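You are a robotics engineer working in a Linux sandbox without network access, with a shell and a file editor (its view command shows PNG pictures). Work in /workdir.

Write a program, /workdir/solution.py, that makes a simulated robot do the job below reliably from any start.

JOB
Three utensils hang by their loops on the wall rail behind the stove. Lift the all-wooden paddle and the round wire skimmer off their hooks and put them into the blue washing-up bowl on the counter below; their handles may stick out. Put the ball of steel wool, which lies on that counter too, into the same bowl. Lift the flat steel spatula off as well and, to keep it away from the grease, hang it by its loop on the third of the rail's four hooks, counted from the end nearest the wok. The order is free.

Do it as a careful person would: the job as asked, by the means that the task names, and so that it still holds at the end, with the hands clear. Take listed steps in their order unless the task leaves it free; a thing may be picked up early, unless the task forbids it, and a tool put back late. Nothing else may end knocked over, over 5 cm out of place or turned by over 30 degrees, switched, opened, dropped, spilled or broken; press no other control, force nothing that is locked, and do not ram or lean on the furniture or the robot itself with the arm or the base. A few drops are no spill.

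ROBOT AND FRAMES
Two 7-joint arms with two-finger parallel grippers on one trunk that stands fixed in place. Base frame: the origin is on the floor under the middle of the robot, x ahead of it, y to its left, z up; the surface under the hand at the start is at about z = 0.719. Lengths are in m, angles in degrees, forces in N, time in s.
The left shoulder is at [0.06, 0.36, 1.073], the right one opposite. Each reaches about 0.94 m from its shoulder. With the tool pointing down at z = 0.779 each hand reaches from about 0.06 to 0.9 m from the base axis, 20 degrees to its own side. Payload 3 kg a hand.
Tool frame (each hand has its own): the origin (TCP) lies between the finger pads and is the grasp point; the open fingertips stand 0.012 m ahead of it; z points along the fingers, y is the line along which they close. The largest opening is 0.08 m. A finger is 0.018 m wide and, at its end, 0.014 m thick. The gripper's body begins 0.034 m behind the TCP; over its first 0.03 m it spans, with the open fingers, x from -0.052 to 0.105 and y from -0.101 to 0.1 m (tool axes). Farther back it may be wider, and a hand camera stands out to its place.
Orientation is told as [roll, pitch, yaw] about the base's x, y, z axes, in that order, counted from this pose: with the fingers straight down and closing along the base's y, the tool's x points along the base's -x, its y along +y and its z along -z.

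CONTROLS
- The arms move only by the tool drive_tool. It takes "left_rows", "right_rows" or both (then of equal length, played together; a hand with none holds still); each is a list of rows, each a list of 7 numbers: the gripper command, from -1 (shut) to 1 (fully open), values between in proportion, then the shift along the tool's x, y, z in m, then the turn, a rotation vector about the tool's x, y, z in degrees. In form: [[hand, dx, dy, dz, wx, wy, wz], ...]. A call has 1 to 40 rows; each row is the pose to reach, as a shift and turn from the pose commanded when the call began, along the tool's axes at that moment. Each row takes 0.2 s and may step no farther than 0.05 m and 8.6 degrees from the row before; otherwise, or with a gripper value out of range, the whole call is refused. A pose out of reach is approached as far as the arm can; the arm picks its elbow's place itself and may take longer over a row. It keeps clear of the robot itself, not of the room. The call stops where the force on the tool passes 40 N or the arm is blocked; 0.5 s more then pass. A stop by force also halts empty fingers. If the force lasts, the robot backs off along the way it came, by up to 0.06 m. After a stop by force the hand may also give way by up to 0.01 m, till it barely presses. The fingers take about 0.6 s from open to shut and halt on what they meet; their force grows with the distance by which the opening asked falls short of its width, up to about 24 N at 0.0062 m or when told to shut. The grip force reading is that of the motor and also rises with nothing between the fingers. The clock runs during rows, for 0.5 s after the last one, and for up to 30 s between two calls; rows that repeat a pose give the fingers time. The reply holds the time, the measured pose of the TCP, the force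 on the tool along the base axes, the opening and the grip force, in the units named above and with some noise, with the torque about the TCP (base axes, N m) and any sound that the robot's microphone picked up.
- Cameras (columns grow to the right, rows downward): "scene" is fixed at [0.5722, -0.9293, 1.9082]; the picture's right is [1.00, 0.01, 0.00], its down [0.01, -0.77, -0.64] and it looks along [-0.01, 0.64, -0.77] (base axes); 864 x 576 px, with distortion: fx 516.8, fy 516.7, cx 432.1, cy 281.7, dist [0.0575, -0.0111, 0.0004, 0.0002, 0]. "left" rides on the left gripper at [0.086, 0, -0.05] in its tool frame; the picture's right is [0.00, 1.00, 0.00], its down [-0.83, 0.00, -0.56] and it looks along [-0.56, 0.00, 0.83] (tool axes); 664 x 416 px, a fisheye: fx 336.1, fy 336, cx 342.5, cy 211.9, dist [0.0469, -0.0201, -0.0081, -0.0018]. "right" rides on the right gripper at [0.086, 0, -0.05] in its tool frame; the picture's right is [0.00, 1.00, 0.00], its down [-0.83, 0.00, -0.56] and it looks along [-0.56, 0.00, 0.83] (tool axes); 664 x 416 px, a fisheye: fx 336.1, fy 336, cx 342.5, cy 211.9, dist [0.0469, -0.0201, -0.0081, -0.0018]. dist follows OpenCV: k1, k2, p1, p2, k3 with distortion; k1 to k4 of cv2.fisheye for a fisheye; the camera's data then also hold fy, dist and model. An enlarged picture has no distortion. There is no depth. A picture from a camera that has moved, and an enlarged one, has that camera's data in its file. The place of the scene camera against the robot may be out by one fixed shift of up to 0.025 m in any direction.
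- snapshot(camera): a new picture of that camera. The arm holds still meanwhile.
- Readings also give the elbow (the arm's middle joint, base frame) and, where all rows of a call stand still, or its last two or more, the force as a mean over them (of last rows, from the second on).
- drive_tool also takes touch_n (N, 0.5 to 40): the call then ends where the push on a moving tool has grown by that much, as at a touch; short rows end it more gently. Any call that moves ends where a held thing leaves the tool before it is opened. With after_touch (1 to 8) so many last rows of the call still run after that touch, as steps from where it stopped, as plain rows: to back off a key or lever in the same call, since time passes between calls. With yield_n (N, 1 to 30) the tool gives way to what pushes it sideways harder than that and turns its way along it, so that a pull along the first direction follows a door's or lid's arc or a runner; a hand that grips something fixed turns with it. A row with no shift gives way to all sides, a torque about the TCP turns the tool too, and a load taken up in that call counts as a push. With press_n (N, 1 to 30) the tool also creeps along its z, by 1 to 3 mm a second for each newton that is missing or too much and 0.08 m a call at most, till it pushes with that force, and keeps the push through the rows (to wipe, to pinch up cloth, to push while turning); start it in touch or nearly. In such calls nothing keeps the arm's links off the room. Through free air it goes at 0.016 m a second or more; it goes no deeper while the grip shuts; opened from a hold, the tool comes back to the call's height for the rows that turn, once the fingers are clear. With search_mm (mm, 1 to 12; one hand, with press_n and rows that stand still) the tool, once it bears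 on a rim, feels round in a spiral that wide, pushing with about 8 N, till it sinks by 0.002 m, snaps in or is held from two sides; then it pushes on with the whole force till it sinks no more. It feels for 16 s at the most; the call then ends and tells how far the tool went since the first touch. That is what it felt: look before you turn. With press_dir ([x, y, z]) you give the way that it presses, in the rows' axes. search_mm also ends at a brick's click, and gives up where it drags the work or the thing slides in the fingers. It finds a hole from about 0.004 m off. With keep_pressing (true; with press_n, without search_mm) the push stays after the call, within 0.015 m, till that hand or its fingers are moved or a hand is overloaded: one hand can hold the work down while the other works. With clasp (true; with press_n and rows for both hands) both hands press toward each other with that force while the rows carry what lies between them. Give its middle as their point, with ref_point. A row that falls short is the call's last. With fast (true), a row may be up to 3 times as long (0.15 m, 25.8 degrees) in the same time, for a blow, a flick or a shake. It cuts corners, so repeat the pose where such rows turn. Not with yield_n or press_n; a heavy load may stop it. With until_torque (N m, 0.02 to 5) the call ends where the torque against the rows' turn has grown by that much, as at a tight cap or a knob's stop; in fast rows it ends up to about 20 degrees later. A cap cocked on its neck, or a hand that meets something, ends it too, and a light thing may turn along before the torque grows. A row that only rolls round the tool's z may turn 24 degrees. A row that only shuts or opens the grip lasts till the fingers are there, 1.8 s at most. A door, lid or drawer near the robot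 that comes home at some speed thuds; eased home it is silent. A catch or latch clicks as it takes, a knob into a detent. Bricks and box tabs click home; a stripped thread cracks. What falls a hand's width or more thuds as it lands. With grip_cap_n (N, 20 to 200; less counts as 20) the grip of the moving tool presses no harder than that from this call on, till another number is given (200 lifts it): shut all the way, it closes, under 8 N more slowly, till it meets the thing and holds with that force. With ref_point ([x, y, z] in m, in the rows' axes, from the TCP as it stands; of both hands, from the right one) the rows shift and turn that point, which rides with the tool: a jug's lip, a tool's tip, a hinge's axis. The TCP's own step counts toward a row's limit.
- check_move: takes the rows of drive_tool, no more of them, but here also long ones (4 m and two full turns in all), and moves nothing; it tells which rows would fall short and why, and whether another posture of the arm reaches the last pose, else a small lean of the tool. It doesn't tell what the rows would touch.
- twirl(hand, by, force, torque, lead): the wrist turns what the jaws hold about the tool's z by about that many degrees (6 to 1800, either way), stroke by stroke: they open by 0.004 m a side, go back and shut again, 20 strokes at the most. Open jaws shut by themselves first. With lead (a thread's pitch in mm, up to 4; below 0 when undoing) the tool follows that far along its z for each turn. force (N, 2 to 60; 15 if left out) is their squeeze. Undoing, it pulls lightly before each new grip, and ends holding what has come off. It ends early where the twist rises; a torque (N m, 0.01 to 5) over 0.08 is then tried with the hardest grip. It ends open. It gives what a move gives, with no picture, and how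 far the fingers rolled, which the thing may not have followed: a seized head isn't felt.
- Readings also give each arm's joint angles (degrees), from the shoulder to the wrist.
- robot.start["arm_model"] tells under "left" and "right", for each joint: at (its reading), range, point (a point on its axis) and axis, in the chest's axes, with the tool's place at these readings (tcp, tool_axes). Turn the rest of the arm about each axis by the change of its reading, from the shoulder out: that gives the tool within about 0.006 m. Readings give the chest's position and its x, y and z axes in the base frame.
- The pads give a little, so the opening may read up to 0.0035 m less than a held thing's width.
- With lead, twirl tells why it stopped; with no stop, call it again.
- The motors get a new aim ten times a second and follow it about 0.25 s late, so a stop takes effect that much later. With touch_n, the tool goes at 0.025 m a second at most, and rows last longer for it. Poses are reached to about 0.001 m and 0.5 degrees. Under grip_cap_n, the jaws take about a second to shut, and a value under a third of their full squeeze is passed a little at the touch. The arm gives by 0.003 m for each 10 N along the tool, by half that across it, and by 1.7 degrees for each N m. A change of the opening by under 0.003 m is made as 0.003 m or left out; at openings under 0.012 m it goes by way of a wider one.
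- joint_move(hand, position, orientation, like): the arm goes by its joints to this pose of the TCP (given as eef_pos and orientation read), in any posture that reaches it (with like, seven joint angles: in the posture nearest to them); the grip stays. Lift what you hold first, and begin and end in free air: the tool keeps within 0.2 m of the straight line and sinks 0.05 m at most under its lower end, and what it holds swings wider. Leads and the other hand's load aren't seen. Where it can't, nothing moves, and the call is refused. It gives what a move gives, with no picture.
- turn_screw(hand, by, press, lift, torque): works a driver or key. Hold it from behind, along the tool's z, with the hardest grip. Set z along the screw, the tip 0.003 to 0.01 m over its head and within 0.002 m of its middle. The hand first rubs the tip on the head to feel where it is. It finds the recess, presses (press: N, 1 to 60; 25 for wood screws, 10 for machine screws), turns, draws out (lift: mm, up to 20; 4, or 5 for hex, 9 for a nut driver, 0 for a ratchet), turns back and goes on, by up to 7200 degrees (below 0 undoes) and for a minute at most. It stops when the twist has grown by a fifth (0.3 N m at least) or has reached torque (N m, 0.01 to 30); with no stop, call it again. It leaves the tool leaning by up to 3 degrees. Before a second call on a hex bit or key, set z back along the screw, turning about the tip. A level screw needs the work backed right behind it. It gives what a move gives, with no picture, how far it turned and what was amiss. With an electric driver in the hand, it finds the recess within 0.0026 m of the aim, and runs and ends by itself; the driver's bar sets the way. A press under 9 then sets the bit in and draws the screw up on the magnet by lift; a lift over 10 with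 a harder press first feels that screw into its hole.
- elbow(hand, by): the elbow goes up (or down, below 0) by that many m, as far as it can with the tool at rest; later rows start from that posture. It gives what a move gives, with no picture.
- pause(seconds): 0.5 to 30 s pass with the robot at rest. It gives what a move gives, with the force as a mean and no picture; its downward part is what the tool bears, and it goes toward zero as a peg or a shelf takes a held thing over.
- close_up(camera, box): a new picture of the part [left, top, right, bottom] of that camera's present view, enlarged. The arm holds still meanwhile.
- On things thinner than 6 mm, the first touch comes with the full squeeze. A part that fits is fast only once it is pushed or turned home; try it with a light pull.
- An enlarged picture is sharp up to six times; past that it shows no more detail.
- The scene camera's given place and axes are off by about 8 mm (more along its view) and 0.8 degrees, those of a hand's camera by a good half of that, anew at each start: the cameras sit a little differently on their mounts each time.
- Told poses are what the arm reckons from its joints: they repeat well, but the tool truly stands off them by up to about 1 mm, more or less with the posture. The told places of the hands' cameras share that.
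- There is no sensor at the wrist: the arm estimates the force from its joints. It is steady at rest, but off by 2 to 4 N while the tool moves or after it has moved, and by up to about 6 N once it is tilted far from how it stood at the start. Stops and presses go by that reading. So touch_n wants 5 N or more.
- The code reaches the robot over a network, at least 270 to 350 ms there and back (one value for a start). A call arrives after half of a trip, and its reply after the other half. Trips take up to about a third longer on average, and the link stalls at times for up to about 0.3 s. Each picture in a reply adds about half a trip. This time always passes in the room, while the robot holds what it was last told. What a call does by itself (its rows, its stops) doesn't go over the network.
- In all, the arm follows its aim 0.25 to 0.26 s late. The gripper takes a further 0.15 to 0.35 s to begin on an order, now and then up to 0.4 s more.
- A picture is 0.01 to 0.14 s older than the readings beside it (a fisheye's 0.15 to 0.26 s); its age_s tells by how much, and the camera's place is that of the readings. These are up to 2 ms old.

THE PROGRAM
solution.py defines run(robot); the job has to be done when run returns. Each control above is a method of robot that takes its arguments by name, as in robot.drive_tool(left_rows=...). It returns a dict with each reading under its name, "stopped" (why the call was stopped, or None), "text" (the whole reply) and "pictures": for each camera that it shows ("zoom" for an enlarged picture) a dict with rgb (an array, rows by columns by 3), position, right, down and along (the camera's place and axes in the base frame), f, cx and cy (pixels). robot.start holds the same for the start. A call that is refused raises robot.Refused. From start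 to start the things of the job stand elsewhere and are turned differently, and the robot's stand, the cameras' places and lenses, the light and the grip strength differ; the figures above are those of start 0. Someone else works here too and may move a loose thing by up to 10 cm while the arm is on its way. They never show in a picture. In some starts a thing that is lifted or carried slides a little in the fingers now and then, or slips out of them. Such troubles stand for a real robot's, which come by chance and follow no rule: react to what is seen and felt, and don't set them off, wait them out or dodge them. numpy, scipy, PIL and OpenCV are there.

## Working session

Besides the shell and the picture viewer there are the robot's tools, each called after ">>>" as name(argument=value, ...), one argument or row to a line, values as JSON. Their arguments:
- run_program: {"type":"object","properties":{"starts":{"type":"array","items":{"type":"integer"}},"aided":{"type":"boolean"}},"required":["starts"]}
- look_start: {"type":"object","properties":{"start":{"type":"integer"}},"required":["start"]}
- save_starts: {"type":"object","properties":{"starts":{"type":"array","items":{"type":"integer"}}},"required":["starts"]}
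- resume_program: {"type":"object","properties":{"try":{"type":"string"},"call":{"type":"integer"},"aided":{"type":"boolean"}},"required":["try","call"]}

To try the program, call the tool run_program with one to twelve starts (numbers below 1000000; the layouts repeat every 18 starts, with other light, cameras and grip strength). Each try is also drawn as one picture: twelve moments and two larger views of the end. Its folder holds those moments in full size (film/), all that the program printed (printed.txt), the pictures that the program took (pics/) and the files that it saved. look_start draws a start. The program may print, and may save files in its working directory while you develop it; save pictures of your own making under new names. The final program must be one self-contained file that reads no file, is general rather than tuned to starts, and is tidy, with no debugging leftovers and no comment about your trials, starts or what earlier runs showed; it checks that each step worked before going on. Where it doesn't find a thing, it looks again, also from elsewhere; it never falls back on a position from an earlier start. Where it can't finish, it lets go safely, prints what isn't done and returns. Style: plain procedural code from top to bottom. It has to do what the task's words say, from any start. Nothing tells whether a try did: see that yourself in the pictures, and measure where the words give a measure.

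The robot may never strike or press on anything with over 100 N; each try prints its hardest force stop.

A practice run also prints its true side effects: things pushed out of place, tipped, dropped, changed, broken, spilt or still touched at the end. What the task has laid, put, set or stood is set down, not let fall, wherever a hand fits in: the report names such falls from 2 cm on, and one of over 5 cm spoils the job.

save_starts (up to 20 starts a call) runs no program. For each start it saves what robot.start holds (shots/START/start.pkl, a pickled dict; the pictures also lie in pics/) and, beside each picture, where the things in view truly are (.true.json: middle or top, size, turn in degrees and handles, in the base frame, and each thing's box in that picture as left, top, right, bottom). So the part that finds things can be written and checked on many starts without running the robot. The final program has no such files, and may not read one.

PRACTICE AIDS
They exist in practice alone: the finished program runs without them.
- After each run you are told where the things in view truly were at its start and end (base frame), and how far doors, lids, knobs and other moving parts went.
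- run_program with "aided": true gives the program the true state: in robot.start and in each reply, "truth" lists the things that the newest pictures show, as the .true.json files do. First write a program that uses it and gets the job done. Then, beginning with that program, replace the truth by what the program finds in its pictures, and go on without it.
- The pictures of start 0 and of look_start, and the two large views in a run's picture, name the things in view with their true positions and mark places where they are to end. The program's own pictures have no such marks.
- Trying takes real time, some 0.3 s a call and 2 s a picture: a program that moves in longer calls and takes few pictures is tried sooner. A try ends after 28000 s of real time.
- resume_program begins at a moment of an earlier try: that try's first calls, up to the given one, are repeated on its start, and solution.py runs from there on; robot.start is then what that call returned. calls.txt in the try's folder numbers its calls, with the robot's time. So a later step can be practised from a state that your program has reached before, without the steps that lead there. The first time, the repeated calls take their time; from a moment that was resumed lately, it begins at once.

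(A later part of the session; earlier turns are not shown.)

```bash
cd /workdir && sed -n 1,420p dev/main.py
```

```text
"""Put the paddle, the skimmer and the steel wool into the bowl and hang the spatula on the third hook.

The right arm does the handling. The left arm holds its camera beside the rail and watches the loops.
Lengths are in metres and angles in degrees, in the base frame unless said otherwise. A utensil's pose
is the middle of its loop and a frame: x through the loop, z up the handle (the base axes as it hangs).
"""
import contextlib
import itertools

import cv2
import numpy as np
from scipy.optimize import least_squares
from scipy.spatial.transform import Rotation

AHEAD, LEFT, UP = UPRIGHT = np.eye(3)

PLACES = {"steel wool": "in the bowl", "paddle": "in the bowl", "skimmer": "in the bowl",
          "spatula": "on the third hook"}
TRIES = 6

# Sizes of the things.
COUNTER_Z = 0.719
WOOL_RADIUS = 0.037
RIM_Z, RIM_HALF, RIM_CORNER = COUNTER_Z + 0.15, np.array([0.18, 0.16]), 0.08
FLOOR_Z, FLOOR_HALF = COUNTER_Z + 0.007, np.array([0.1375, 0.1175])
STOVE_TOP, STOVE_SETBACK = COUNTER_Z + 0.09, 0.12
KNOB_Z, KNOB_HALF, KNOB_INSETS = COUNTER_Z + 0.059, np.array([0.027, 0.03, 0.021]), (0.155, 0.525)
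HANDLE_RADIUS, HANDLE_LENGTH, LOOP_OVER_HANDLE = 0.0093, 0.116, 0.016
LOOP_TO_TIP = {"paddle": 0.322, "skimmer": 0.346, "spatula": 0.332}
HOOK_COUNT, TARGET_HOOK = 4, 3

# A hook, from the middle of a loop that hangs on it: its root, its tip, and the way (x, z, lean of
# the utensil) on which the loop passes along it without rubbing.
HOOK_ROOT, HOOK_TIP = np.array([0.028, 0, 0.005]), np.array([-0.032, 0, 0.016])
HOOK_PATH = np.array([(0, 0.0047, 0), (-0.015, 0.0053, 15), (-0.0243, 0.0062, 26), (-0.032, 0.0158, 36),
                      (-0.042, 0.029, 36)])
HOOK_NUDGES = 0.002 * np.array([0 * UP, 0 * UP, UP, -UP, LEFT, -LEFT])

# The robot. The open hand is a set of boxes (lowest and highest corner) in the tool frame.
RIGHT_SHOULDER = np.array([0.06, -0.36, 1.073])
FINGERS_DOWN = np.diag([-1.0, 1.0, -1.0])
CAMERA_ON_TOOL, WRIST_BEHIND_TOOL = np.array([0.086, 0, -0.05]), 0.21
HAND_BOXES = [((-0.009, 0.04, -0.034), (0.009, 0.056, 0.012)), ((-0.009, -0.056, -0.034), (0.009, -0.04, 0.012)),
              ((-0.01, 0.05, -0.034), (0.01, 0.075, -0.014)), ((-0.01, -0.075, -0.034), (0.01, -0.05, -0.014)),
              ((-0.025, -0.102, -0.1), (0.025, 0.102, -0.034)), ((-0.055, -0.033, -0.086), (-0.024, 0.033, -0.04)),
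              ((0.024, -0.025, -0.09), (0.112, 0.025, -0.045)), ((-0.045, -0.045, -0.2), (0.045, 0.045, -0.1))]
FREE_AIR, HIGH_ELBOW_Z = np.array([0.48, -0.38, 1.22]), 1.32
ELBOW_UP = [0, -25, 0, 120, 0, 85, 0]           # the posture for the counter and for the farthest reach
ELBOW_OUT = [-100, 55, 130, 120, -40, 100, 35]  # the posture that keeps the wrist off its limit at the wall

readings = {}   # the robot's newest readings
jaws = {}       # each hand's gripper command
mounts = {}     # how each hand camera sits off its told place: shift and turn (radians) in its own axes
known = {}      # what has been found in this run


class Trouble(Exception):
    """A step did not work out."""


def require(condition, complaint):
    if not condition:
        raise Trouble(complaint)


# ---------------------------------------------------------------- geometry

def length(v):
    return np.linalg.norm(v, axis=-1)


def unit(v):
    return v / length(v)[..., None]


def turn(axis, degrees):
    return Rotation.from_rotvec(axis * degrees, degrees=True).as_matrix()


def turn_between(axes, other):
    return Rotation.from_matrix(axes.T @ other).as_rotvec(degrees=True)


def tool_axes(pitch, yaw=0, roll=0):
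    return turn(UP, yaw) @ turn(LEFT, pitch) @ turn(AHEAD, roll) @ FINGERS_DOWN


def steps_between(start, end, count):
    """Evenly spaced poses (position and axes) that lead from one pose to another."""
    spin = turn_between(start[1], end[1])
    return [(start[0] + (end[0] - start[0]) * share, start[1] @ turn(spin, share))
            for share in np.arange(1, count + 1) / count]


def grid(origin, across, along, us, vs):
    return origin + us[None, :, None] * across + vs[:, None, None] * along


def level_grid(centre, z, half, cell):
    steps = np.arange(-half, half + cell / 2, cell)
    return grid(np.array([centre[0], centre[1], z]), LEFT, AHEAD, steps, steps)


def meeting_point(eyes, rays):
    """The point nearest to the rays, and by how much they miss it."""
    across = [np.eye(3) - np.outer(ray, ray) for ray in rays]
    point = np.linalg.lstsq(sum(across), sum(m @ eye for m, eye in zip(across, eyes)), rcond=None)[0]
    return point, max(length(m @ (point - eye)) for m, eye in zip(across, eyes))


def beyond_box(points, low, high):
    out = np.maximum(low - points, points - high)
    return length(np.maximum(out, 0)) + np.minimum(out.max(-1), 0)


def beyond_rim(points, centre, yaw):
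    """Level distance from the outline of the bowl's rim; below zero inside it."""
    half = RIM_HALF - RIM_CORNER
    return beyond_box(((points - centre) @ turn(UP, yaw))[..., :2], -half, half) - RIM_CORNER


def clearance(points):
    """How near each point comes to the stove, its knobs or the bowl."""
    front, right_end, left_end = known["stove"]
    stove = beyond_box(points, (front - 0.002, right_end - 0.005, 0), (2, left_end + 0.005, STOVE_TOP))
    knobs = [beyond_box(points - (front, right_end + inset, KNOB_Z), -KNOB_HALF, KNOB_HALF) for inset in KNOB_INSETS]
    height = points[..., 2] - RIM_Z
    bowl = np.maximum(beyond_rim(points, *known["bowl"]) + 0.25 * np.maximum(-height - 0.03, 0), height)
    return np.min([stove, *knobs, bowl], axis=0)


def over_counter(points):
    return points[..., 0] > known["stove"][0] - STOVE_SETBACK


# ---------------------------------------------------------------- moving

def tool_pose(hand="right"):
    roll, pitch, yaw = readings[hand + "_orientation"]
    return np.array(readings[hand + "_eef_pos"]), tool_axes(pitch, yaw, roll)


def rows_to(poses, hand="right"):
    position, axes = tool_pose(hand)
    return [[jaws[hand], *((p - position) @ axes).tolist(), *turn_between(axes, a).tolist()] for p, a in poses]


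def touched():
    """Whether the last call was stopped by something in the way, rather than by a thing slipping out."""
    return bool(readings["stopped"]) and "left the tool" not in readings["stopped"]


def move(robot, position, axes, hand="right", step=0.045, within=0.005, **options):
    """Drive the tool along a straight line. True if it arrived without touching anything."""
    for _ in range(3):
        start, start_axes = tool_pose(hand)
        spin = turn_between(start_axes, axes)
        count = min(40, 1 + int(max(length(position - start) / step, length(spin) / (8 if step > 0.01 else 3))))
        poses = steps_between((start, start_axes), (position, axes), count)
        readings.update(robot.drive_tool(**{hand + "_rows": rows_to(poses, hand)}, **options))
        if touched():
            return False
        reached, reached_axes = tool_pose(hand)
        miss = max(length(position - reached), 0.001 * length(turn_between(reached_axes, axes)))
        if miss < within:
            break
    return miss < 0.005


def in_reach(robot, poses):
    return "short" not in robot.check_move(right_rows=rows_to(poses))["text"]


def set_jaws(robot, opening):
    """Open the right hand that wide, or shut it with 0. Gives the gap that is left."""
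    jaws["right"] = opening / 0.04 - 1
    known.pop("grip", None)
    readings.update(robot.drive_tool(right_rows=rows_to([tool_pose()] * 2)))
    return readings["right_finger_gap"]


def holding():
    return jaws["right"] == -1 and readings["right_finger_gap"] > 0.008


def withdraw(robot, posture=None):
    """Take the right hand into free air, from over the counter straight up first, and there into a posture."""
    position, axes = tool_pose()
    if position[2] < 1.0:
        move(robot, np.array([position[0], position[1], 1.0]), axes)
        require(tool_pose()[0][2] > RIM_Z + 0.04, "the hand does not come up from the counter")
    move(robot, FREE_AIR, tool_axes(0))
    require(not touched() and length(tool_pose()[0] - FREE_AIR) < 0.15, "the arm is not free")
    if posture:
        with contextlib.suppress(robot.Refused):
            readings.update(robot.joint_move(hand="right", position=FREE_AIR.tolist(), orientation=[0, 0, 0],
                                             like=posture))


# ---------------------------------------------------------------- pictures

def look(robot, camera="right"):
    return dict(robot.snapshot(camera=camera)["pictures"][camera], camera=camera)


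def watch(robot, point, radius):
    """An enlarged picture of the left camera round a point."""
    view = known["side view"]
    half = min(150, radius * view["f"] / length(point - view["position"]))
    size = np.array(view["rgb"].shape[1::-1])
    corner = np.clip(project(view, point) - half, 0, size - 2 * half)
    box = [int(v) for v in (*corner, *(corner + 2 * half))]
    return dict(robot.close_up(camera="left", box=box)["pictures"]["zoom"], camera="left")


def camera_pose(pic, mount=None):
    mount = mounts[pic["camera"]] if mount is None else mount
    axes = np.array([pic["right"], pic["down"], pic["along"]])
    return pic["position"] + mount[:3] @ axes, Rotation.from_rotvec(mount[3:]).as_matrix() @ axes


def project(pic, points):
    eye, axes = camera_pose(pic)
    x, y, z = np.moveaxis((points - eye) @ axes.T, -1, 0)
    if pic.get("model") == "fisheye":
        r = np.hypot(x, y) + 1e-12
        angle = np.minimum(np.arctan2(r, z), 1.3)
        scale = angle * np.polyval([*pic["dist"][::-1], 1], angle ** 2) / r
    else:
        scale = 1 / np.maximum(z, 1e-6)
    return np.stack([pic["cx"] + pic["f"] * x * scale, pic["cy"] + pic.get("fy", pic["f"]) * y * scale], -1)


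def sample(pic, image, points):
    """What an image made from the picture shows at a grid of points in the room; nan out of view."""
    pixels = project(pic, points).clip(-9, 9999).astype(np.float32)
    return cv2.remap(image, pixels, None, cv2.INTER_LINEAR, borderValue=(np.nan,) * 3)


def colours(pic, blur):
    return cv2.GaussianBlur(pic["rgb"].astype(np.float32), (0, 0), blur)


def tint(pic, more, less):
    """By how much one colour ("r", "g" or "b") outweighs another, whatever the brightness."""
    rgb = colours(pic, 0.8)
    return (rgb[..., "rgb".index(more)] - rgb[..., "rgb".index(less)]) / (rgb.sum(2) + 20)


def wood(pic):
    """From 0 to 1: how much redder than the wall each pixel is."""
    if "wood" not in pic:
        red = tint(pic, "r", "g")
        pic["wood"] = np.clip((red - np.median(red) - 0.015) / 0.07, 0, 1)
    return pic["wood"]


# ---------------------------------------------------------------- seeing the utensils

def sight_handles(pic):
    """Rays to the tops of the three largest upright wooden bars, from left to right."""
    eye = camera_pose(pic)[0]
    plane = grid(eye + 0.5 * AHEAD, LEFT, -UP, np.arange(-0.6, 0.6, 0.002), np.arange(-0.4, 0.3, 0.002))
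    mask = (sample(pic, wood(pic), plane) > 0.5).astype(np.uint8)
    mask = cv2.morphologyEx(mask, cv2.MORPH_OPEN, np.ones((35, 3), np.uint8))
    count, labels, stats, _ = cv2.connectedComponentsWithStats(mask)
    tops = []
    for k in sorted(range(1, count), key=lambda k: -stats[k, cv2.CC_STAT_AREA]):
        row = stats[k, cv2.CC_STAT_TOP]
        columns = np.nonzero(labels[row + 10] == k)[0]
        if row > 0 and 3 <= len(columns) <= 25:
            tops.append(plane[row, columns].mean(0))
    return [unit(top - eye) for top in sorted(tops[:3], key=lambda top: -top[1])]


def wood_edges(pic, points, outward, reach):
    """Move each point along its outward line to where the wood ends, and tell for which that worked."""
    steps = np.linspace(-reach, reach, 49)
    inside = sample(pic, wood(pic), points[:, None] + steps[None, :, None] * outward[:, None])
    gain = np.cumsum(np.nan_to_num(inside) - 0.5, axis=1)
    rough = steps[(gain - np.minimum.accumulate(gain, axis=1)).argmax(1)]
    pixel = 0.001 / length(project(pic, points + 0.001 * outward) - project(pic, points)).clip(0.001)
    steps = np.linspace(-3.5, 3.5, 29)
    lines = points[:, None] + (rough[:, None] + steps * pixel[:, None])[..., None] * outward[:, None]
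    inside = sample(pic, wood(pic), lines)
    good = (inside[:, 0] - inside[:, -1] > 0.4) & (np.abs(rough) < 0.97 * reach)
    change = length(np.diff(np.nan_to_num(sample(pic, colours(pic, 0.5), lines)), axis=1))
    change = np.maximum(change - 0.5 * change.max(1, keepdims=True), 0) + 1e-9
    offset = rough + pixel * (change @ (steps[1:] + steps[:-1]) / 2) / change.sum(1)
    return points + offset[:, None] * outward, good


def handle_outline(pic, loop, axis, reach):
    """Find a handle's sides and upper end near where they are expected.

    For each point found: its depth under the loop, its offset from the handle's axis, and the
    normal of the plane through the camera in which it was seen.
    """
    eye = camera_pose(pic)[0]
    sight = loop - LOOP_OVER_HANDLE * axis - eye
    side = unit(np.cross(axis, sight))
    crest = -np.cross(side, axis) * np.sign(sight @ axis)
    arc = np.radians(np.linspace(-45, 45, 8))[:, None]
    sides = np.repeat([side, -side], 20, axis=0)
    depth = LOOP_OVER_HANDLE + np.r_[np.tile(np.linspace(0.01, HANDLE_LENGTH - 0.01, 20), 2), np.zeros(8)]
    offset = HANDLE_RADIUS * np.r_[sides, np.cos(arc) * crest + np.sin(arc) * side]
    tangent = np.r_[np.tile(axis, (40, 1)), np.cos(arc) * side - np.sin(arc) * crest]
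    outward = np.r_[sides, np.tile(unit(np.cross(sight, side)), (8, 1))]
    found, good = wood_edges(pic, loop - depth[:, None] * axis + offset, outward, reach)
    return depth[good], offset[good], unit(np.cross(tangent, found - eye))[good]


def soften(errors):
    """Keep outliers from ruling a fit."""
    return errors / (1 + errors ** 2 / 4) ** 0.35


def fit_rail(pics, loops):
    """Fit the hanging handles and the mounts of both hand cameras to all the pictures at once."""
    count = len(loops)
    cameras = list(mounts)

    def unpack(x):
        errors, loops, leans, shifts = np.split(x, [12, 12 + 3 * count, 12 + 5 * count])
        return errors.reshape(2, 6), loops.reshape(-1, 3), leans.reshape(-1, 2), shifts.reshape(-1, 3)

    def misfit(x, outlines):
        errors, loops, leans, shifts = unpack(x)
        axes = np.c_[leans, np.ones(count)]
        terms = [(errors / np.repeat([0.004, 0.006], 3)).ravel(), leans.ravel() / 0.01, shifts.ravel() / 0.0003]
        for pic, shift, (which, depth, offset, normal) in zip(pics, shifts, outlines):
            eye, view = camera_pose(pic, errors[cameras.index(pic["camera"])])
            points = loops[which] - depth[:, None] * axes[which] + offset - eye - shift
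            noise = 0.0002 + 0.6 * length(loops.mean(0) - pic["position"]) / pic["f"]
            terms.append(0.5 * soften((points * (normal @ view)).sum(1) / noise))
        return np.concatenate(terms)

    x = np.r_[np.ravel(list(mounts.values())), np.ravel(loops), np.zeros(2 * count + 3 * len(pics))]
    for reach in (0.02, 0.008, 0.003):
        outlines = []
        for pic in pics:
            parts = [handle_outline(pic, loop, unit(np.r_[lean, 1]), reach) for loop, lean in zip(*unpack(x)[1:3])]
            depth, offset, normal = (np.concatenate(column) for column in zip(*parts))
            which = np.repeat(np.arange(count), [len(part[0]) for part in parts])
            outlines.append((which, depth, offset, normal @ camera_pose(pic)[1].T))
        fit = least_squares(misfit, x, x_scale=0.001, max_nfev=15, args=(outlines,))
        x = fit.x
        mounts.update(zip(cameras, unpack(x)[0]))
    points_seen = np.bincount(np.concatenate([outline[0] for outline in outlines]), minlength=count)
    require(points_seen.min() > 80 and np.std(fit.fun) < 0.8, "the pictures of the rail do not agree")
    return unpack(x)[1]


def fit_handle(pic, loop, frame, axes, slack):
    """The pose of one utensil, or None if it is not there.

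    slack tells how far it may have shifted along, and turned (radians) about, the given axes.
    """
    eye = camera_pose(pic)[0]

    def moved(x):
        return loop + axes @ x[:3], Rotation.from_rotvec(axes @ x[3:]).as_matrix() @ frame

    def gaps(x, depth, offset, normal):
        new_loop, new_frame = moved(x)
        return ((new_loop - depth[:, None] * new_frame[:, 2] + offset - eye) * normal).sum(1)

    x = np.zeros(6)
    for reach in (0.03, 0.012, 0.005, 0.003):
        outline = handle_outline(pic, moved(x)[0], moved(x)[1][:, 2], reach)
        x = least_squares(lambda x: np.r_[x / slack, soften(gaps(x, *outline) * 8 / reach)], x, x_scale=slack).x
    return moved(x) if np.sum(np.abs(gaps(x, *outline)) < 0.001) >= 16 else None


def steeliness(pics, centre, half_width, half_height):
    """How much bluer than the wall an upright patch is: above zero for steel, far below for wood."""
    patch = grid(centre, LEFT, UP, np.linspace(-half_width, half_width, 9), np.linspace(-half_height, half_height, 9))
    blues = [tint(pic, "b", "r") for pic in pics]
    values = np.array([sample(pic, blue - np.median(blue), patch) for pic, blue in zip(pics, blues)])
    require(np.isfinite(values).any(), "a part of the rail is out of view")
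    return np.nanmedian(values)


def name_utensils(pics, loops):
    """Tell the utensils by their heads: wood, open wire, sheet steel."""
    heads = np.array([steeliness(pics, loop - 0.29 * UP, 0.018, 0.018) for loop in loops])
    require(np.diff(np.sort(heads)).min() > 0.03, "the utensils cannot be told apart")
    return dict(zip(("paddle", "skimmer", "spatula"), loops[np.argsort(heads)]))


def list_hooks(pics, loops):
    """Where a loop hangs on each hook, from left to right. The empty hook is where the steel rail goes on."""
    along = loops[0, 1] - loops[:, 1]
    slots = np.round(along / np.diff(along).min())
    pitch, first = np.polyfit(slots, loops, 1)
    choices = [first + np.arange(start, start + HOOK_COUNT)[:, None] * pitch
               for start in range(int(slots[-1]) - HOOK_COUNT + 1, 1)]
    require(choices, "the hooks are not evenly spaced")
    return max(choices, key=lambda hooks: min(steeliness(pics, hook + HOOK_ROOT, 0.04, 0.006) for hook in hooks))


# ---------------------------------------------------------------- seeing the counter

def on_open_counter(points):
    return over_counter(points) & (clearance(points) > 0)


def within_bowl(points):
    return beyond_rim(points, *known["bowl"]) < -0.03


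def find_wool(pic, centre, half, where=on_open_counter, least=0.25):
    """The middle of a ring of fine, bristly texture within that square, or None."""
    cell, border = 0.0015, 40
    plane = level_grid(centre, COUNTER_Z + 0.022, half + border * cell, cell)
    light = sample(pic, np.log(colours(pic, 0.6).mean(2) + 8), plane)
    hidden = cv2.dilate(np.isnan(light).astype(np.uint8), np.ones((7, 7), np.uint8)) > 0
    light = np.nan_to_num(light)
    rough = np.minimum(cv2.GaussianBlur(np.abs(light - cv2.medianBlur(light, 5)), (0, 0), 1.0) / 0.06, 1)
    rough[hidden] = 0
```

```bash
cd /workdir && sed -n 420,934p dev/main.py
```

```text
    rough[hidden] = 0
    u, v = np.mgrid[-36:37, -36:37] * cell
    radius, sector = np.hypot(u, v), ((np.arctan2(u, v) / np.pi + 1) * 4).astype(int) % 8

    def sectors(inner, outer):
        parts = [(sector == k) & (radius > inner) & (radius < outer) for k in range(8)]
        return np.sort([cv2.filter2D(rough, -1, (part / part.sum()).astype(np.float32)) for part in parts], 0)

    score = sectors(0.015, WOOL_RADIUS - 0.002)[:3].mean(0) - sectors(WOOL_RADIUS + 0.004, 0.054)[3:5].mean(0)
    score, plane = (a[border:-border, border:-border] for a in (score * where(plane), plane))
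    if score.max() < least:
        return None
    weight = np.maximum(score - 0.6 * score.max(), 0) * (length(plane - plane.reshape(-1, 3)[score.argmax()]) < 0.02)
    return np.tensordot(weight, plane, 2) / weight.sum()


def bowl_blue(pic):
    """From 0 to 1: how well each pixel has the bowl's colour."""
    blue = tint(pic, "b", "g")
    return np.clip((blue - min(np.percentile(blue, 25), 0) - 0.1) / 0.06, 0, 1)


def find_bowl(pic):
    """The middle of the rim, the heading of its long axis, and the share of its outline that was seen."""
    blue = bowl_blue(pic)
    centre, yaws = pic["position"] + 0.2 * AHEAD, np.arange(-90, 90, 6)
    for cell, half, band in ((0.008, 0.56, 0.02), (0.002, 0.02, 0.008)):
        border = round(0.24 / cell)
        plane = level_grid(centre, RIM_Z, half + border * cell, cell)
        seen = np.nan_to_num(sample(pic, blue, plane) - 0.5)
        window = level_grid(np.zeros(3), 0, border * cell, cell)
        matches = []
        for yaw in yaws:
            out = beyond_rim(window, 0, yaw) / band
            outline = (-np.clip(4 * out, -1, 1) * np.clip(2 - 2 * np.abs(out), 0, 1)).astype(np.float32)
            match = cv2.matchTemplate(seen, outline / outline.clip(0).sum(), cv2.TM_CCORR)
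            _, score, _, (column, row) = cv2.minMaxLoc(match)
            matches.append((plane[row + border, column + border], yaw, score))
        centre, yaw, score = max(matches, key=lambda match: match[2])
        yaws = yaw + np.arange(-8, 9)
    return centre, yaw, score


def find_stove(pic):
    """The stove's dark blue front panel: its x and the y of both ends of what is in view, or None."""
    blue = tint(pic, "b", "r")
    bowl = cv2.morphologyEx((bowl_blue(pic) > 0.9).astype(np.uint8), cv2.MORPH_OPEN, np.ones((15, 15), np.uint8))
    blue[cv2.dilate(bowl, np.ones((13, 13), np.uint8)) > 0] = np.nan
    xs, ys = np.arange(0.25, 0.75, 0.002), np.arange(-0.9, 0.9, 0.005)

    def band(*depths):
        return np.mean([sample(pic, blue, grid((STOVE_TOP - d) * UP, LEFT, AHEAD, ys, xs)) for d in depths], 0)

    upper, lower = band(0.011, 0.019, 0.029), band(0.037, 0.047, 0.057)
    contrast = np.minimum(upper, lower) - np.maximum(band(0.074, 0.084), band(-0.003, -0.013))
    row = np.nan_to_num(contrast).clip(0, 0.1).sum(1).argmax()
    strength = np.nan_to_num((upper + lower)[row] / 2 - np.nanmedian(blue))
    panel = (strength > max(0.03, 0.45 * np.sort(strength)[-40])).astype(np.uint8)[None]
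    panel = cv2.morphologyEx(panel, cv2.MORPH_OPEN, np.ones((1, 3), np.uint8))
    panel = cv2.morphologyEx(panel, cv2.MORPH_CLOSE, np.ones((1, 11), np.uint8))
    count, labels = cv2.connectedComponents(panel)
    span = max((ys[labels[0] == k] for k in range(1, count)), key=len, default=[])
    return (xs[row], span[0], span[-1]) if len(span) > 45 else None


# ---------------------------------------------------------------- looking round

def counter_views(robot, posture):
    """Pictures of the counter from one place after another, for as long as they are asked for."""
    withdraw(robot, posture)
    for place in ((0.38, -0.27, 1.1), (0.38, -0.05, 1.15), (0.4, -0.55, 1.12), (0.6, -0.45, 1.2), (0.5, -0.2, 1.25)):
        move(robot, np.array(place), tool_axes(12))
        yield look(robot)


def survey_counter(robot):
    """Find the stove and the bowl."""
    for pic in counter_views(robot, ELBOW_UP):
        stove, (centre, yaw, seen) = find_stove(pic), find_bowl(pic)
        if stove:
            known.setdefault("stove", stove)
        if seen > 0.15:
            known.setdefault("bowl", (centre, yaw))
        if "stove" in known and "bowl" in known:
            locate_bowl(robot)
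            return
    raise Trouble("the stove or the bowl is not to be seen")


def locate_bowl(robot):
    """Measure the bowl from above, following it if it has moved. The hand stays there; gives the picture."""
    for aside in (0, 0, 0.06, -0.06, -0.15):
        above = np.array([known["bowl"][0][0] + 0.02, known["bowl"][0][1] + aside, 1.15])
        move(robot, above, tool_axes(13))
        require(not touched(), "the way to the bowl was cut short")
        pic = look(robot)
        centre, yaw, seen = find_bowl(pic)
        if seen > 0.15:
            known["bowl"] = centre, yaw
        if seen > 0.35 and length((centre - above)[:2]) < 0.11:
            return pic
    raise Trouble("the bowl is not to be seen")


def sight_rail(robot, shift):
    """Find the three loops roughly, from two places that both show them. Also gives those pictures."""
    sightings = []
    for x, y in ((0.54, -0.43), (0.54, -0.18), (0.5, -0.31), (0.5, -0.05), (0.5, -0.6), (0.58, -0.36)):
        move(robot, shift + [x, y, 1.32], tool_axes(-52))
        pic = look(robot)
        rays = sight_handles(pic)
        if len(rays) < 3:
            continue
        for other, other_rays in sightings:
            eyes = camera_pose(pic)[0], camera_pose(other)[0]
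            tops, misses = map(np.array, zip(*(meeting_point(eyes, pair) for pair in zip(rays, other_rays))))
            if misses.max() < 0.01 and np.ptp(tops[:, [0, 2]], axis=0).max() < 0.03:
                return tops + LOOP_OVER_HANDLE * UP, [other, pic]
        sightings.append((pic, rays))
    raise Trouble("the utensils are not to be seen")


def survey_rail(robot, shift):
    """Post the left camera, measure and name the utensils, and find the hooks. The views lie off by the shift."""
    mounts.update(left=np.zeros(6), right=np.zeros(6))
    withdraw(robot, ELBOW_OUT)
    loops, wide_pics = sight_rail(robot, shift)
    axes = tool_axes(-64, -50)
    post = loops[0] + [-0.22, 0.3, -0.02] - axes @ CAMERA_ON_TOOL
    move(robot, np.array([0.45, post[1] + 0.05, 1.45]), tool_axes(-35, -25), hand="left")
    move(robot, post, axes, hand="left")
    known["side view"] = look(robot, "left")
    pics = wide_pics + [watch(robot, loop - 0.05 * UP, 0.09) for loop in loops]
    for offset, pitch, yaw, roll in (((-0.15, -0.12, -0.02), -62, 28, 0), ((-0.14, 0, -0.08), -75, 0, 0),
                                     ((-0.14, 0, 0.01), -62, 0, 60), ((-0.14, 0, 0.01), -62, 0, -85),
                                     ((-0.14, 0.1, -0.02), -62, -20, 0), ((-0.14, 0, 0.03), -40, 0, 0)):
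        move(robot, loops.mean(0) + shift + offset, tool_axes(pitch, yaw) @ turn(UP, roll))
        pics.append(look(robot))
    loops = fit_rail(pics, loops)
    known["loops"] = name_utensils(wide_pics, loops)
    known["hooks"] = list_hooks(wide_pics, loops)


def survey(robot):
    """Make out the rail and the counter, from other places if the pictures fall short."""
    for shift in 0.03 * np.array([0 * UP, -AHEAD - LEFT, -UP, LEFT - AHEAD]):
        try:
            if "hooks" not in known:
                survey_rail(robot, shift)
            return survey_counter(robot)
        except Trouble as trouble:
            print(f"Looking round: {trouble}.")
    raise Trouble("the things of the job cannot be made out")


def target_hook():
    """The wok stands on the stove, so the hooks count from the stove's side."""
    stove_on_left = np.mean(known["stove"][1:]) > known["hooks"][:, 1].mean()
    return known["hooks"][TARGET_HOOK - 1 if stove_on_left else -TARGET_HOOK]


# ---------------------------------------------------------------- the steel wool

def bowl_lane():
    """The bowl's axes with x along the side that points most nearly ahead, and half the floor's length that way."""
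    yaw = known["bowl"][1]
    quarters = round(yaw / 90)
    return turn(UP, yaw - 90 * quarters), FLOOR_HALF[quarters % 2]


def locate_wool(robot, posture):
    """Find the steel wool on the counter, and measure it from close above."""
    for pic in counter_views(robot, posture):
        wool = find_wool(pic, pic["position"] + 0.25 * AHEAD, 0.4)
        if wool is not None:
            move(robot, np.array([wool[0] + 0.02, wool[1], 1.1]), tool_axes(10))
            move(robot, np.array([wool[0] + 0.02, wool[1], 0.97]), tool_axes(10))
            wool = find_wool(look(robot), wool, 0.12, least=0.4)
            if wool is not None:
                return wool
            withdraw(robot)
    raise Trouble("it is not to be seen")


def plan_wool_grasp(robot, wool):
    """Three poses down to the steel wool: as upright as the things beside it allow, and in reach both ways.

    The fingertips go nearly down to the counter, since a ball that is pinched above its middle pops out.
    """
    hand = np.array([point for low, high in HAND_BOXES for point in itertools.product(
        *(np.linspace(a, b, 2 + int((b - a) / 0.015)) for a, b in zip(low, high)))])
    plans = []
    for pitch, yaw, back, rise in itertools.product(range(25, -41, -5), range(-60, 91, 15), (0, 0.006), (0, 0.006)):
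        axes = tool_axes(pitch, yaw)
        grasp = np.r_[wool[:2], COUNTER_Z + 0.017 + rise] - back * turn(UP, yaw)[:, 0]
        way = [(grasp + 0.22 * UP, tool_axes(max(pitch, 0), yaw)), (grasp - 0.045 * axes[:, 2], axes), (grasp, axes)]
        swept = np.array([p + hand @ a.T for p, a in steps_between(*way[:2], 8) + steps_between(*way[1:], 3)])
        room = clearance(swept).min()
        cramp = 0.325 - length((grasp - WRIST_BEHIND_TOOL * axes[:, 2] - RIGHT_SHOULDER)[:2])
        cost = (pitch / 15) ** 2 + abs(yaw) / 20 + back / 0.003 + rise / 0.0015
        cost += max(0.008 - room, 0) / 0.0015 + max(cramp, 0) / 0.015
        cost += 5 * sum(length(turn_between(axes, failed)) < 12 for failed in known["failed grasps"])
        if room > 0.001 and np.all(swept[over_counter(swept), 2] > COUNTER_Z):
            plans.append((cost, way))
    for _, way in sorted(plans, key=lambda plan: plan[0])[:25]:
        if in_reach(robot, way + way[1::-1] + [(FREE_AIR, tool_axes(0))]):
            return way
    raise Trouble("there is no room to grasp it")


def pick_wool(robot, wool):
    """Lift the steel wool, unless it turns out to lie elsewhere by now. Gives the hand's pitch."""
    high, near, grasp = plan_wool_grasp(robot, wool)
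    set_jaws(robot, 0.08)
    moved = False
    if move(robot, *high) and move(robot, *near, step=0.01, within=0.002, touch_n=9):
        seen = find_wool(look(robot), wool, 0.04, least=0.2)
        moved = seen is None or abs((seen - wool) @ near[1][:, 1]) > 0.012
        if not moved:
            move(robot, *grasp, step=0.005, touch_n=7)
        if length(tool_pose()[0] - grasp[0]) < 0.004 and set_jaws(robot, 0) < 0.02:
            set_jaws(robot, 0.08)
        move(robot, *near, step=0.02)
    if not (moved or holding()):
        known["failed grasps"].append(grasp[1])
    move(robot, *high)
    withdraw(robot)
    require(not moved, "it has been moved")
    require(holding(), "it is not in the hand")
    return np.degrees(np.arcsin(-grasp[1][0, 2]))


def lay_wool(robot, pitch):
    """Set the steel wool down between the places for the two utensils, with the forearm high above the rim."""
    if readings["right_elbow"][2] < HIGH_ELBOW_Z:
        readings.update(robot.elbow(hand="right", by=HIGH_ELBOW_Z + 0.02 - readings["right_elbow"][2]))
    for allowance in (0.015, 0.025, 0.035):
        locate_bowl(robot)
        lane = bowl_lane()[0]
        axes = lane @ tool_axes(pitch / 2.5)
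        spot = known["bowl"][0] + 0.035 * lane[:, 0] + (FLOOR_Z + 0.014 - RIM_Z) * UP
        if move(robot, spot + 0.2 * UP, axes) and move(robot, spot + 0.05 * UP, axes, step=0.01, touch_n=8):
            move(robot, spot, axes, step=0.004, touch_n=5)
        require(holding(), "it slipped out of the hand")
        down = length(tool_pose()[0] - spot) < allowance
        if down:
            set_jaws(robot, 0.08)
        move(robot, tool_pose()[0] + 0.25 * UP, axes)
        if down:
            return
    raise Trouble("it does not get down to the bowl's floor")


def wool_in_bowl(robot):
    return find_wool(locate_bowl(robot), known["bowl"][0], 0.17, within_bowl) is not None


# ---------------------------------------------------------------- the utensils

def note_grip(loop, frame):
    position, axes = tool_pose()
    known["grip"] = (loop - position) @ axes, axes.T @ frame


def held_pose():
    (position, axes), (loop, frame) = tool_pose(), known["grip"]
    return position + axes @ loop, axes @ frame


def carry(robot, loop, frame, **options):
    """Bring the held utensil to a pose. True if it arrived without touching anything."""
    axes = frame @ known["grip"][1].T
    arrived = move(robot, loop - axes @ known["grip"][0], axes, **options)
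    require(holding(), "it slipped out of the hand")
    return arrived


def check_grip(robot):
    """See from the side how the utensil sits in the fingers, where it can slide and swivel."""
    for radius in (0.08, 0.13):
        loop, frame = held_pose()
        pic = watch(robot, loop - 0.04 * frame[:, 2], radius)
        seen = fit_handle(pic, loop, frame, tool_pose()[1], np.array([0.01, 0.0001, 0.02, 0.001, 0.2, 0.001]))
        if seen:
            return note_grip(*seen)


def follow_hook(robot, hook, path):
    """Lead the loop along a path by the hook. False at the first touch."""
    return all(carry(robot, hook + [x, 0, z], turn(LEFT, lean), step=0.004, within=0.0015, touch_n=6)
               for x, z, lean in path)


def facing_pose(loop):
    """A pose from which the right camera shows the whole of a hanging utensil."""
    x, y, _ = loop - RIGHT_SHOULDER
    return loop + [-0.17, 0, -0.09], tool_axes(-60, np.degrees(np.arctan2(y, x)) / 2)


def see_hanging(robot, loop):
    """The loop of a utensil that hangs about there, seen from where the hand is, or None."""
    seen = fit_handle(look(robot), loop, UPRIGHT, UPRIGHT, np.array([0.0002, 0.01, 0.0005, 0.02, 0.02, 0.001]))
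    return seen and seen[0]


def find_hanging(robot, loop):
    """Look for a utensil that hangs about there, from in front and from aside. Gives its loop, or None."""
    position, axes = facing_pose(loop)
    for shift in (0 * UP, -0.03 * AHEAD - 0.06 * LEFT):
        move(robot, position + shift, axes)
        seen = see_hanging(robot, loop)
        if seen is not None:
            return seen


def grasp_handle(robot, name):
    """Grip a hanging utensil by its handle, low enough for the hand to stay clear of the hook."""
    loop = known["loops"][name]
    axes = facing_pose(loop)[1] @ turn(LEFT, -20)
    depth = 0.1 if name == "spatula" else 0.088
    withdraw(robot, ELBOW_OUT if length(loop - RIGHT_SHOULDER) < 0.96 else ELBOW_UP)
    set_jaws(robot, 0.06)
    seen = find_hanging(robot, loop)
    require(seen is not None, "it is not on its hook")
    require(move(robot, seen - depth * UP - 0.06 * axes[:, 2], axes), "it is out of reach")
    seen = see_hanging(robot, seen)
    require(seen is not None, "it is no longer on its hook")
    if abs(seen[1] - loop[1]) > 0.003:
        loop = seen
    require(move(robot, loop - depth * UP, axes, step=0.01, within=0.0006, touch_n=10), "the hand did not get to it")
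    require(abs(set_jaws(robot, 0) - 2 * HANDLE_RADIUS) < 0.004, "the fingers missed its handle")
    note_grip(loop, UPRIGHT)
    return loop


def unhook(robot, hook):
    """Lead the held loop off a hook, looking where it really is after every touch, and draw back."""
    for nudge in HOOK_NUDGES:
        loop, frame = held_pose()
        x, _, z = loop - hook
        if (hook + HOOK_TIP - loop) @ frame[:, 0] > 0.007:
            require(carry(robot, loop - 0.03 * AHEAD, frame, step=0.005, touch_n=8), "it is caught at the rail")
            return
        xs, zs, leans = HOOK_PATH[::-1].T
        if abs(z - np.interp(x, xs, zs)) > 0.012:
            carry(robot, loop + (xs[0] - 0.01 - x) * AHEAD, frame, step=0.004, touch_n=6)
        else:
            x = min(x + 0.004, 0)
            path = [(x, np.interp(x, xs, zs), np.interp(x, xs, leans)), *HOOK_PATH[HOOK_PATH[:, 0] < x - 0.002]]
            follow_hook(robot, hook + nudge, path)
        check_grip(robot)
    raise Trouble("it does not come off its hook")


def rest_on_hook(robot, hook):
    """Lower the held loop till the hook bears it. True if it is felt and seen to do so."""
    carry(robot, hook - 0.008 * UP, UPRIGHT, step=0.002, touch_n=5)
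    borne = touched()
    check_grip(robot)
    return borne and np.all(np.abs(held_pose()[0] - hook) < [0.02, 0.006, 0.006])


def leave_rail(robot):
    """Open the hand and draw it straight back from the wall."""
    set_jaws(robot, 0.06)
    position, axes = tool_pose()
    move(robot, position - 0.06 * axes[:, 2], axes, step=0.02)


def hang(robot, hook):
    """Thread the held utensil's loop onto a hook and let go once the hook bears it."""
    x, z, lean = HOOK_PATH[-1]
    for nudge in HOOK_NUDGES:
        require(carry(robot, hook + [x - 0.03, 0, z], turn(LEFT, lean)), "the hook is out of reach")
        check_grip(robot)
        if follow_hook(robot, hook + nudge, HOOK_PATH[::-1]) and rest_on_hook(robot, hook + nudge):
            return leave_rail(robot)
        check_grip(robot)
        unhook(robot, hook)
    raise Trouble("its loop does not go onto the hook")


def resting_pose(name):
    """A utensil's pose in the bowl: its head on the floor at the near end, its handle on the far rim."""
    lane, half = bowl_lane()
    side = -1 if name == "paddle" else 1
    slope = np.degrees(np.arctan2(RIM_Z - FLOOR_Z + 0.003, 2 * half + 0.015))
    frame = lane @ turn(UP, -3 * side) @ turn(LEFT, 90 - slope)
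    tip = known["bowl"][0] + lane @ [0.008 - half, 0.048 * side, FLOOR_Z + 0.008 - RIM_Z]
    return tip + LOOP_TO_TIP[name] * frame[:, 2], frame


def lay_utensil(robot, name):
    """Carry the held utensil from the rail to the bowl and let go once it lies there."""
    loop, frame = held_pose()
    carry(robot, loop + [-0.04, 0, -0.03], turn(LEFT, 45))
    for allowance in (0.015, 0.03, 0.045):
        locate_bowl(robot)
        loop, frame = resting_pose(name)
        if carry(robot, loop + 0.2 * UP, frame) and carry(robot, loop + 0.03 * UP, frame, step=0.01, touch_n=8):
            carry(robot, loop, frame, step=0.004, touch_n=6)
        down = length(held_pose()[0] - loop) < allowance
        if down:
            set_jaws(robot, 0.04)
        position, axes = tool_pose()
        move(robot, position + 0.2 * UP, axes)
        if down:
            return
    raise Trouble("it does not get down into the bowl")


def utensil_in_bowl(robot, name):
    """Whether a wooden handle shows in the bowl about where that utensil belongs."""
    pic = locate_bowl(robot)
    loop, frame = resting_pose(name)
    strip = grid(loop, frame[:, 1], -frame[:, 2], np.arange(-0.03, 0.03, 0.002), np.arange(0.05, 0.12, 0.005))
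    red = tint(pic, "r", "b")
    return (sample(pic, red - np.median(red[bowl_blue(pic) == 0]), strip) > 0.04).any(1).mean() > 0.6


# ---------------------------------------------------------------- the job

def put_back(robot, name):
    """Leave the held utensil on the hook where its loop is, or else hang it where it came from."""
    loop = held_pose()[0]
    hook = min(known["hooks"], key=lambda hook: length(hook - loop))
    if length(hook - loop) < 0.03 and rest_on_hook(robot, hook):
        known["loops"][name] = hook
        leave_rail(robot)
    else:
        unhook(robot, hook)
        hang(robot, known["loops"][name])


def set_down(robot):
    """Lower what is in the hand, into the bowl if the arm gets there, and let go once it is down."""
    with contextlib.suppress(Trouble):
        withdraw(robot)
        move(robot, known["bowl"][0] + 0.3 * UP, tool_axes(0))
    position, axes = tool_pose()
    down = move(robot, np.r_[position[:2], FLOOR_Z + 0.014], axes, step=0.012, touch_n=7)
    require(down or touched(), "what is in the hand cannot be set down")
    set_jaws(robot, 0.08)


def let_go(robot, name):
    """After a failed step: hang up or set down what is still in the hand, and get the hand clear."""
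    if holding() and "grip" in known:
        with contextlib.suppress(Trouble):
            put_back(robot, name)
    if "hooks" in known and length(known["hooks"] - 0.09 * UP - tool_pose()[0]).min() < 0.07:
        leave_rail(robot)
    if holding():
        set_down(robot)
    withdraw(robot)


def bring(robot, name, failures):
    """One go at taking a thing to its place."""
    if name == "steel wool":
        wool = locate_wool(robot, ELBOW_UP if failures < TRIES / 2 else ELBOW_OUT)
        lay_wool(robot, pick_wool(robot, wool))
    elif name == "spatula":
        require(find_hanging(robot, target_hook()) is None, "its hook is taken")
        unhook(robot, grasp_handle(robot, name))
        hang(robot, target_hook())
        known["loops"][name] = target_hook()
    else:
        unhook(robot, grasp_handle(robot, name))
        lay_utensil(robot, name)


def in_place(robot, name):
    """Look whether a thing is where it has to end."""
    if name == "steel wool":
        return wool_in_bowl(robot)
    if name == "spatula":
        hook = target_hook()
        return length(known["loops"][name] - hook) < 0.02 and find_hanging(robot, hook) is not None
    return utensil_in_bowl(robot, name)


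def settle(robot, name):
    """Take a thing to its place, anew after each failure. True once it is seen there."""
    for failures in range(TRIES):
        try:
            bring(robot, name, failures)
        except (Trouble, robot.Refused) as trouble:
            print(f"The {name}: {trouble}.")
            let_go(robot, name)
        if in_place(robot, name):
            return True
    return False


def run(robot):
    readings.update(robot.start)
    jaws.update(left=1.0, right=1.0)
    known.clear()
    known["failed grasps"] = []
    left_start = tool_pose("left")
    done = dict.fromkeys(PLACES, False)
    try:
        survey(robot)
        for name in PLACES:
            done[name] = settle(robot, name)
        for name in ("paddle", "skimmer"):
            done[name] = in_place(robot, name)
    except (Trouble, robot.Refused) as trouble:
        print(f"Cannot go on: {trouble}.")
    with contextlib.suppress(Trouble, robot.Refused):
        move(robot, *left_start, hand="left")
        withdraw(robot)
    for name, place in PLACES.items():
        print(f"The {name} is {place}." if done[name] else f"NOT DONE: the {name} is not {place}.")
```

```bash
cd /workdir && ls runs | tail -20; ls runs/034_start4; tail -40 runs/034_start4/calls.txt; cat runs/034_start4/printed.txt; cat dev/e20.py; cat dev/debug.py
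```

```text
029_start207
029_start208
029_start209
029_start210
029_start211
030_start202
030_start203
031_start203
032_start202
033_start14
034_start1
034_start10
034_start13
034_start15
034_start16
034_start4
034_start5
034_start6
034_start7
034_start8
calls.txt
film
film.png
pics
printed.txt
solution.py
1 2.3 s drive_tool
2 3.5 s joint_move
3 5.4 s drive_tool
4 5.8 s snapshot
5 8.7 s drive_tool
6 9.1 s snapshot
7 12.1 s drive_tool
8 14.0 s joint_move
9 16.0 s drive_tool
10 16.4 s snapshot
11 19.0 s drive_tool
12 20.7 s drive_tool
13 21.1 s snapshot
14 26.2 s check_move
15 27.4 s drive_tool
16 28.7 s drive_tool
17 36.7 s drive_tool
18 37.0 s snapshot
19 39.8 s drive_tool
20 41.1 s drive_tool
21 42.7 s drive_tool
22 43.9 s drive_tool
23 46.1 s drive_tool
Traceback (most recent call last):
  File "solution.py", line 939, in run
    real = locate_wool(robot, ELBOW_UP); lay_wool(robot, pick_wool(robot, real))
                                                         ~~~~~~~~~^^^^^^^^^^^^^
  File "solution.py", line 648, in pick_wool
    require(holding(), "it is not in the hand")
    ~~~~~~~^^^^^^^^^^^^^^^^^^^^^^^^^^^^^^^^^^^^
  File "solution.py", line 63, in require
    raise Trouble(complaint)
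<run_path>.Trouble: it is not in the hand

def run(robot):
    readings.update(robot.start); jaws.update(left=1.0, right=1.0); mounts.update(left=np.zeros(6), right=np.zeros(6))
    known["failed grasps"] = []; survey_counter(robot)
    real = locate_wool(robot, ELBOW_UP); lay_wool(robot, pick_wool(robot, real))
    front, right_end, _ = known['stove']; rng = np.random.default_rng(int(1e4 * real[0])); spots = []
    for _ in range(4000):
        p = real + np.r_[rng.uniform(-0.1, 0.1, 2), 0]
        d = min(beyond_rim(p, *known['bowl']), beyond_box(p, np.array([front, right_end, 0]), np.array([2, 1, 1])))
        if length(p - real) < 0.1 and 0.039 < d < 0.052 and p[0] > front - 0.08 and all(length(p - q) > 0.04 for q in spots): spots.append(p)
    for wool in spots[:6]:
        known["failed grasps"] = []; out = []
        for failures in range(TRIES):
            withdraw(robot, ELBOW_UP if failures < TRIES / 2 else ELBOW_OUT)
            move(robot, np.array([wool[0] + 0.02, wool[1], 1.1]), tool_axes(10)); move(robot, np.array([wool[0] + 0.02, wool[1], 0.97]), tool_axes(10))
            try: high, near, grasp = plan_wool_grasp(robot, wool)
            except Trouble: out.append('none'); continue
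            e = Rotation.from_matrix(grasp[1] @ FINGERS_DOWN).as_euler('xyz', degrees=True).round()
            if move(robot, *high) and move(robot, *near, step=0.01, within=0.002, touch_n=9): move(robot, *grasp, step=0.005, touch_n=7)
            miss = length(tool_pose()[0] - grasp[0]); t = touched() and ('!' if 'limit' in readings['stopped'] else 'T')
            out.append('%d/%d%s%s' % (e[1], e[2], t or '', '' if miss < 0.004 else ' miss %.0f q6 %.0f' % (1e3 * miss, readings['right_joint angles'][5])))
            if miss < 0.05: move(robot, *near, step=0.02)
            move(robot, *high); withdraw(robot)
            if miss < 0.004: break
            known["failed grasps"].append(grasp[1])
        print(wool[:2].round(3), 'rim %.3f' % beyond_rim(wool, *known['bowl']), out)


# ======== development wrapper
import pickle, sys, traceback, time
np.set_printoptions(precision=4, suppress=True, linewidth=220)
REC = []
def _truth(name):
    for r in reversed(REC):
        for o in (r[2].get('truth') or []):
            if name in o['name']: return o
        if r[2].get('truth') is not None and 'pictures' in r[2] and r[0] in ('drive_tool',): pass
def _wrap_robot(robot):
    class R:
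        Refused = robot.Refused
        start = robot.start
        def __getattr__(self, n):
            def f(**kw):
                st = [fr.name for fr in traceback.extract_stack()[:-1] if fr.name not in ('g', '<genexpr>', 'move', 'look')]
                where = '/'.join(st[st.index('_run') + 1:] if '_run' in st else st[-3:])
                try: r = getattr(robot, n)(**kw)
                except robot.Refused as x:
                    print(len(REC), where, n, 'REFUSED', x); raise
                REC.append((n, kw, r, where))
                if 'right_eef_pos' in r and n != 'check_move':
                    h = 'left' if 'left_rows' in kw else 'right'
                    print(len(REC), where, 't', r['t'], r[h + '_eef_pos'], r[h + '_orientation'], 'F', r[h + '_ft_force'], 'gap', r[h + '_finger_gap'], 'q', [round(q) for q in r[h + '_joint angles']], ('STOP ' + r['stopped'][:110]) if r['stopped'] else '', ('SOUND ' + str(r['heard'])) if r.get('heard') else '')
                elif n == 'check_move': print(len(REC), where, r['text'][:200])
                else: print(len(REC), where, n)
                return r
            return f
    return R()
def _say(name, extra=None):
    f = globals()[name]
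    def g(*a, **k):
        t0 = time.process_time(); r = f(*a, **k)
        try: e = extra(r, a) if extra else ''
        except Exception as x: e = repr(x)
        print('     >', name, r if not isinstance(r, tuple) or name != 'fit_handle' else (r[0], r[1][:, 2]), e, '(%.1fs)' % (time.process_time() - t0))
        return r
    globals()[name] = g
def _c(name):
    o = _truth(name)
    return o and (o['centre'], o['yaw'], o['tilt'])
def _grip(r, a):
    loop, frame = held_pose()
    return 'loop', loop, 'lean %.1f' % np.degrees(np.arctan2(frame[0, 2], frame[2, 2])), 'in hand', known['grip'][0], 'angle %.1f' % np.degrees(np.arctan2(known['grip'][1][2, 2], -known['grip'][1][0, 2])), [(n, _c(n)) for n in LOOP_TO_TIP if _c(n) and length(np.array(_c(n)[0]) - loop) < 0.18]
_say('fit_rail', lambda r, a: (mounts, _c('paddle'))); _say('fit_handle'); _say('find_wool', lambda r, a: _c('scourer')); _say('find_bowl', lambda r, a: _c('bowl')); _say('find_stove')
_say('steeliness'); _say('list_hooks'); _say('check_grip', _grip); _say('rest_on_hook'); _say('utensil_in_bowl'); _say('plan_wool_grasp', lambda r, a: '')
_run = run
_run.__code__ = _run.__code__.replace(co_name='_run')
def run(robot):
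    out = sys.stdout; sys.stdout = open('log.txt', 'w', buffering=1)
    try: _run(_wrap_robot(robot))
    except Exception: traceback.print_exc(file=sys.stdout); print(traceback.format_exc()[-400:], file=out)
    finally:
        pickle.dump((robot.start, REC), open('rec.pkl', 'wb')); sys.stdout.close(); sys.stdout = out
        for l in open('log.txt'):
            if not l[0].isdigit() and not l.startswith(' ') and len(l) < 200: print(l.rstrip())
```

```bash
cd /workdir && cat > solution.py <<'EOF'
def run(robot):
    print(robot.start["text"])
EOF
ls runs/034_start4/pics
```

```text
000_left.json
000_left.png
000_right.json
000_right.png
000_scene.json
000_scene.png
005_right.json
005_right.png
007_right.json
007_right.png
012_right.json
012_right.png
016_right.json
016_right.png
023_right.json
023_right.png
```

>>> resume_program(
  try="034_start4",
  call=19,
)

```text
start 4: the program ran to its end; ended at 40 s after 0 calls; force stops 0; side effects: none; picture: runs/035_start4/film.png
truly, at the start (base frame, m): wooden rice paddle middle [0.908, -0.37, 1.222], turned -90.0 degrees; washing up bowl middle [0.637, -0.417, 0.794], turned 99.0 degrees; noodle skimmer middle [0.909, -0.24, 1.21], turned -90.0 degrees; steel scourer middle [0.375, -0.449, 0.737], turned -26.0 degrees; wok spatula middle [0.908, -0.11, 1.217], turned -90.0 degrees; utensil peg three top [0.908, -0.37, 1.383], turned -90.0 degrees
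truly, at the end (base frame, m): wooden rice paddle middle [0.908, -0.37, 1.222], turned -90.0 degrees; washing up bowl middle [0.637, -0.417, 0.794], turned 99.0 degrees; noodle skimmer middle [0.909, -0.24, 1.21], turned -90.0 degrees; steel scourer middle [0.376, -0.451, 0.737], turned -25.0 degrees; wok spatula middle [0.908, -0.11, 1.217], turned -90.0 degrees; utensil peg three top [0.908, -0.37, 1.383], turned -90.0 degrees; drip dish middle [0.15, -0.77, 0.807], turned 0.0 degrees
truly, parts that move: right ring knob turns from 0 (shut) to 160 (open) degrees: -0 at the start, -0 to -0 on the way, -0 at the end
t: 39.8
left_eef_pos: [0.3359, 0.0141, 1.4527]
left_orientation: [0.0, 0.0, 0.0]
left_ft_force: [-1.2, -1.1, -1.6]
left_torque: [0.1, -0.05, -0.14]
left_finger_gap: 0.08
left_finger_force: 0.1
left_joint angles: [41.3, -3.0, 9.5, 62.3, 0.6, 120.7, 51.0]
left_elbow: [0.1, 0.307, 1.3932]
right_eef_pos: [0.376, -0.4536, 0.7511]
right_orientation: [0.1, 0.0, 0.3]
right_ft_force: [0.6, 0.2, 1.0]
right_torque: [0.08, 0.04, -0.16]
right_finger_gap: 0.08
right_finger_force: 0.0
right_joint angles: [-15.2, 18.8, 2.8, 163.9, 16.7, -2.8, -29.5]
right_elbow: [0.235, -0.4029, 1.345]
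right joints allow a turn about the tool's z of: [190.0, -250.0]
chest position: [0.0003, -0.0003, 1.0729]
chest axes: [[1.0, 0.0, -0.0001], [0.0, 1.0, 0.0001], [0.0001, -0.0001, 1.0]]
stopped in row 9 (right hand): the force on the tool changed by as much as was asked; the commanded pose now lies on the row's line, as far along as the tool got
```

```bash
cd /workdir && cp dev/main.py solution.py && awk 'length > 120' solution.py | wc -l && python -m pyflakes solution.py 2>&1 | head; grep -n -i -E "start [0-9]|trial|debug|open\(|pickle" solution.py
```

```text
0
python3.13: No module named pyflakes
```

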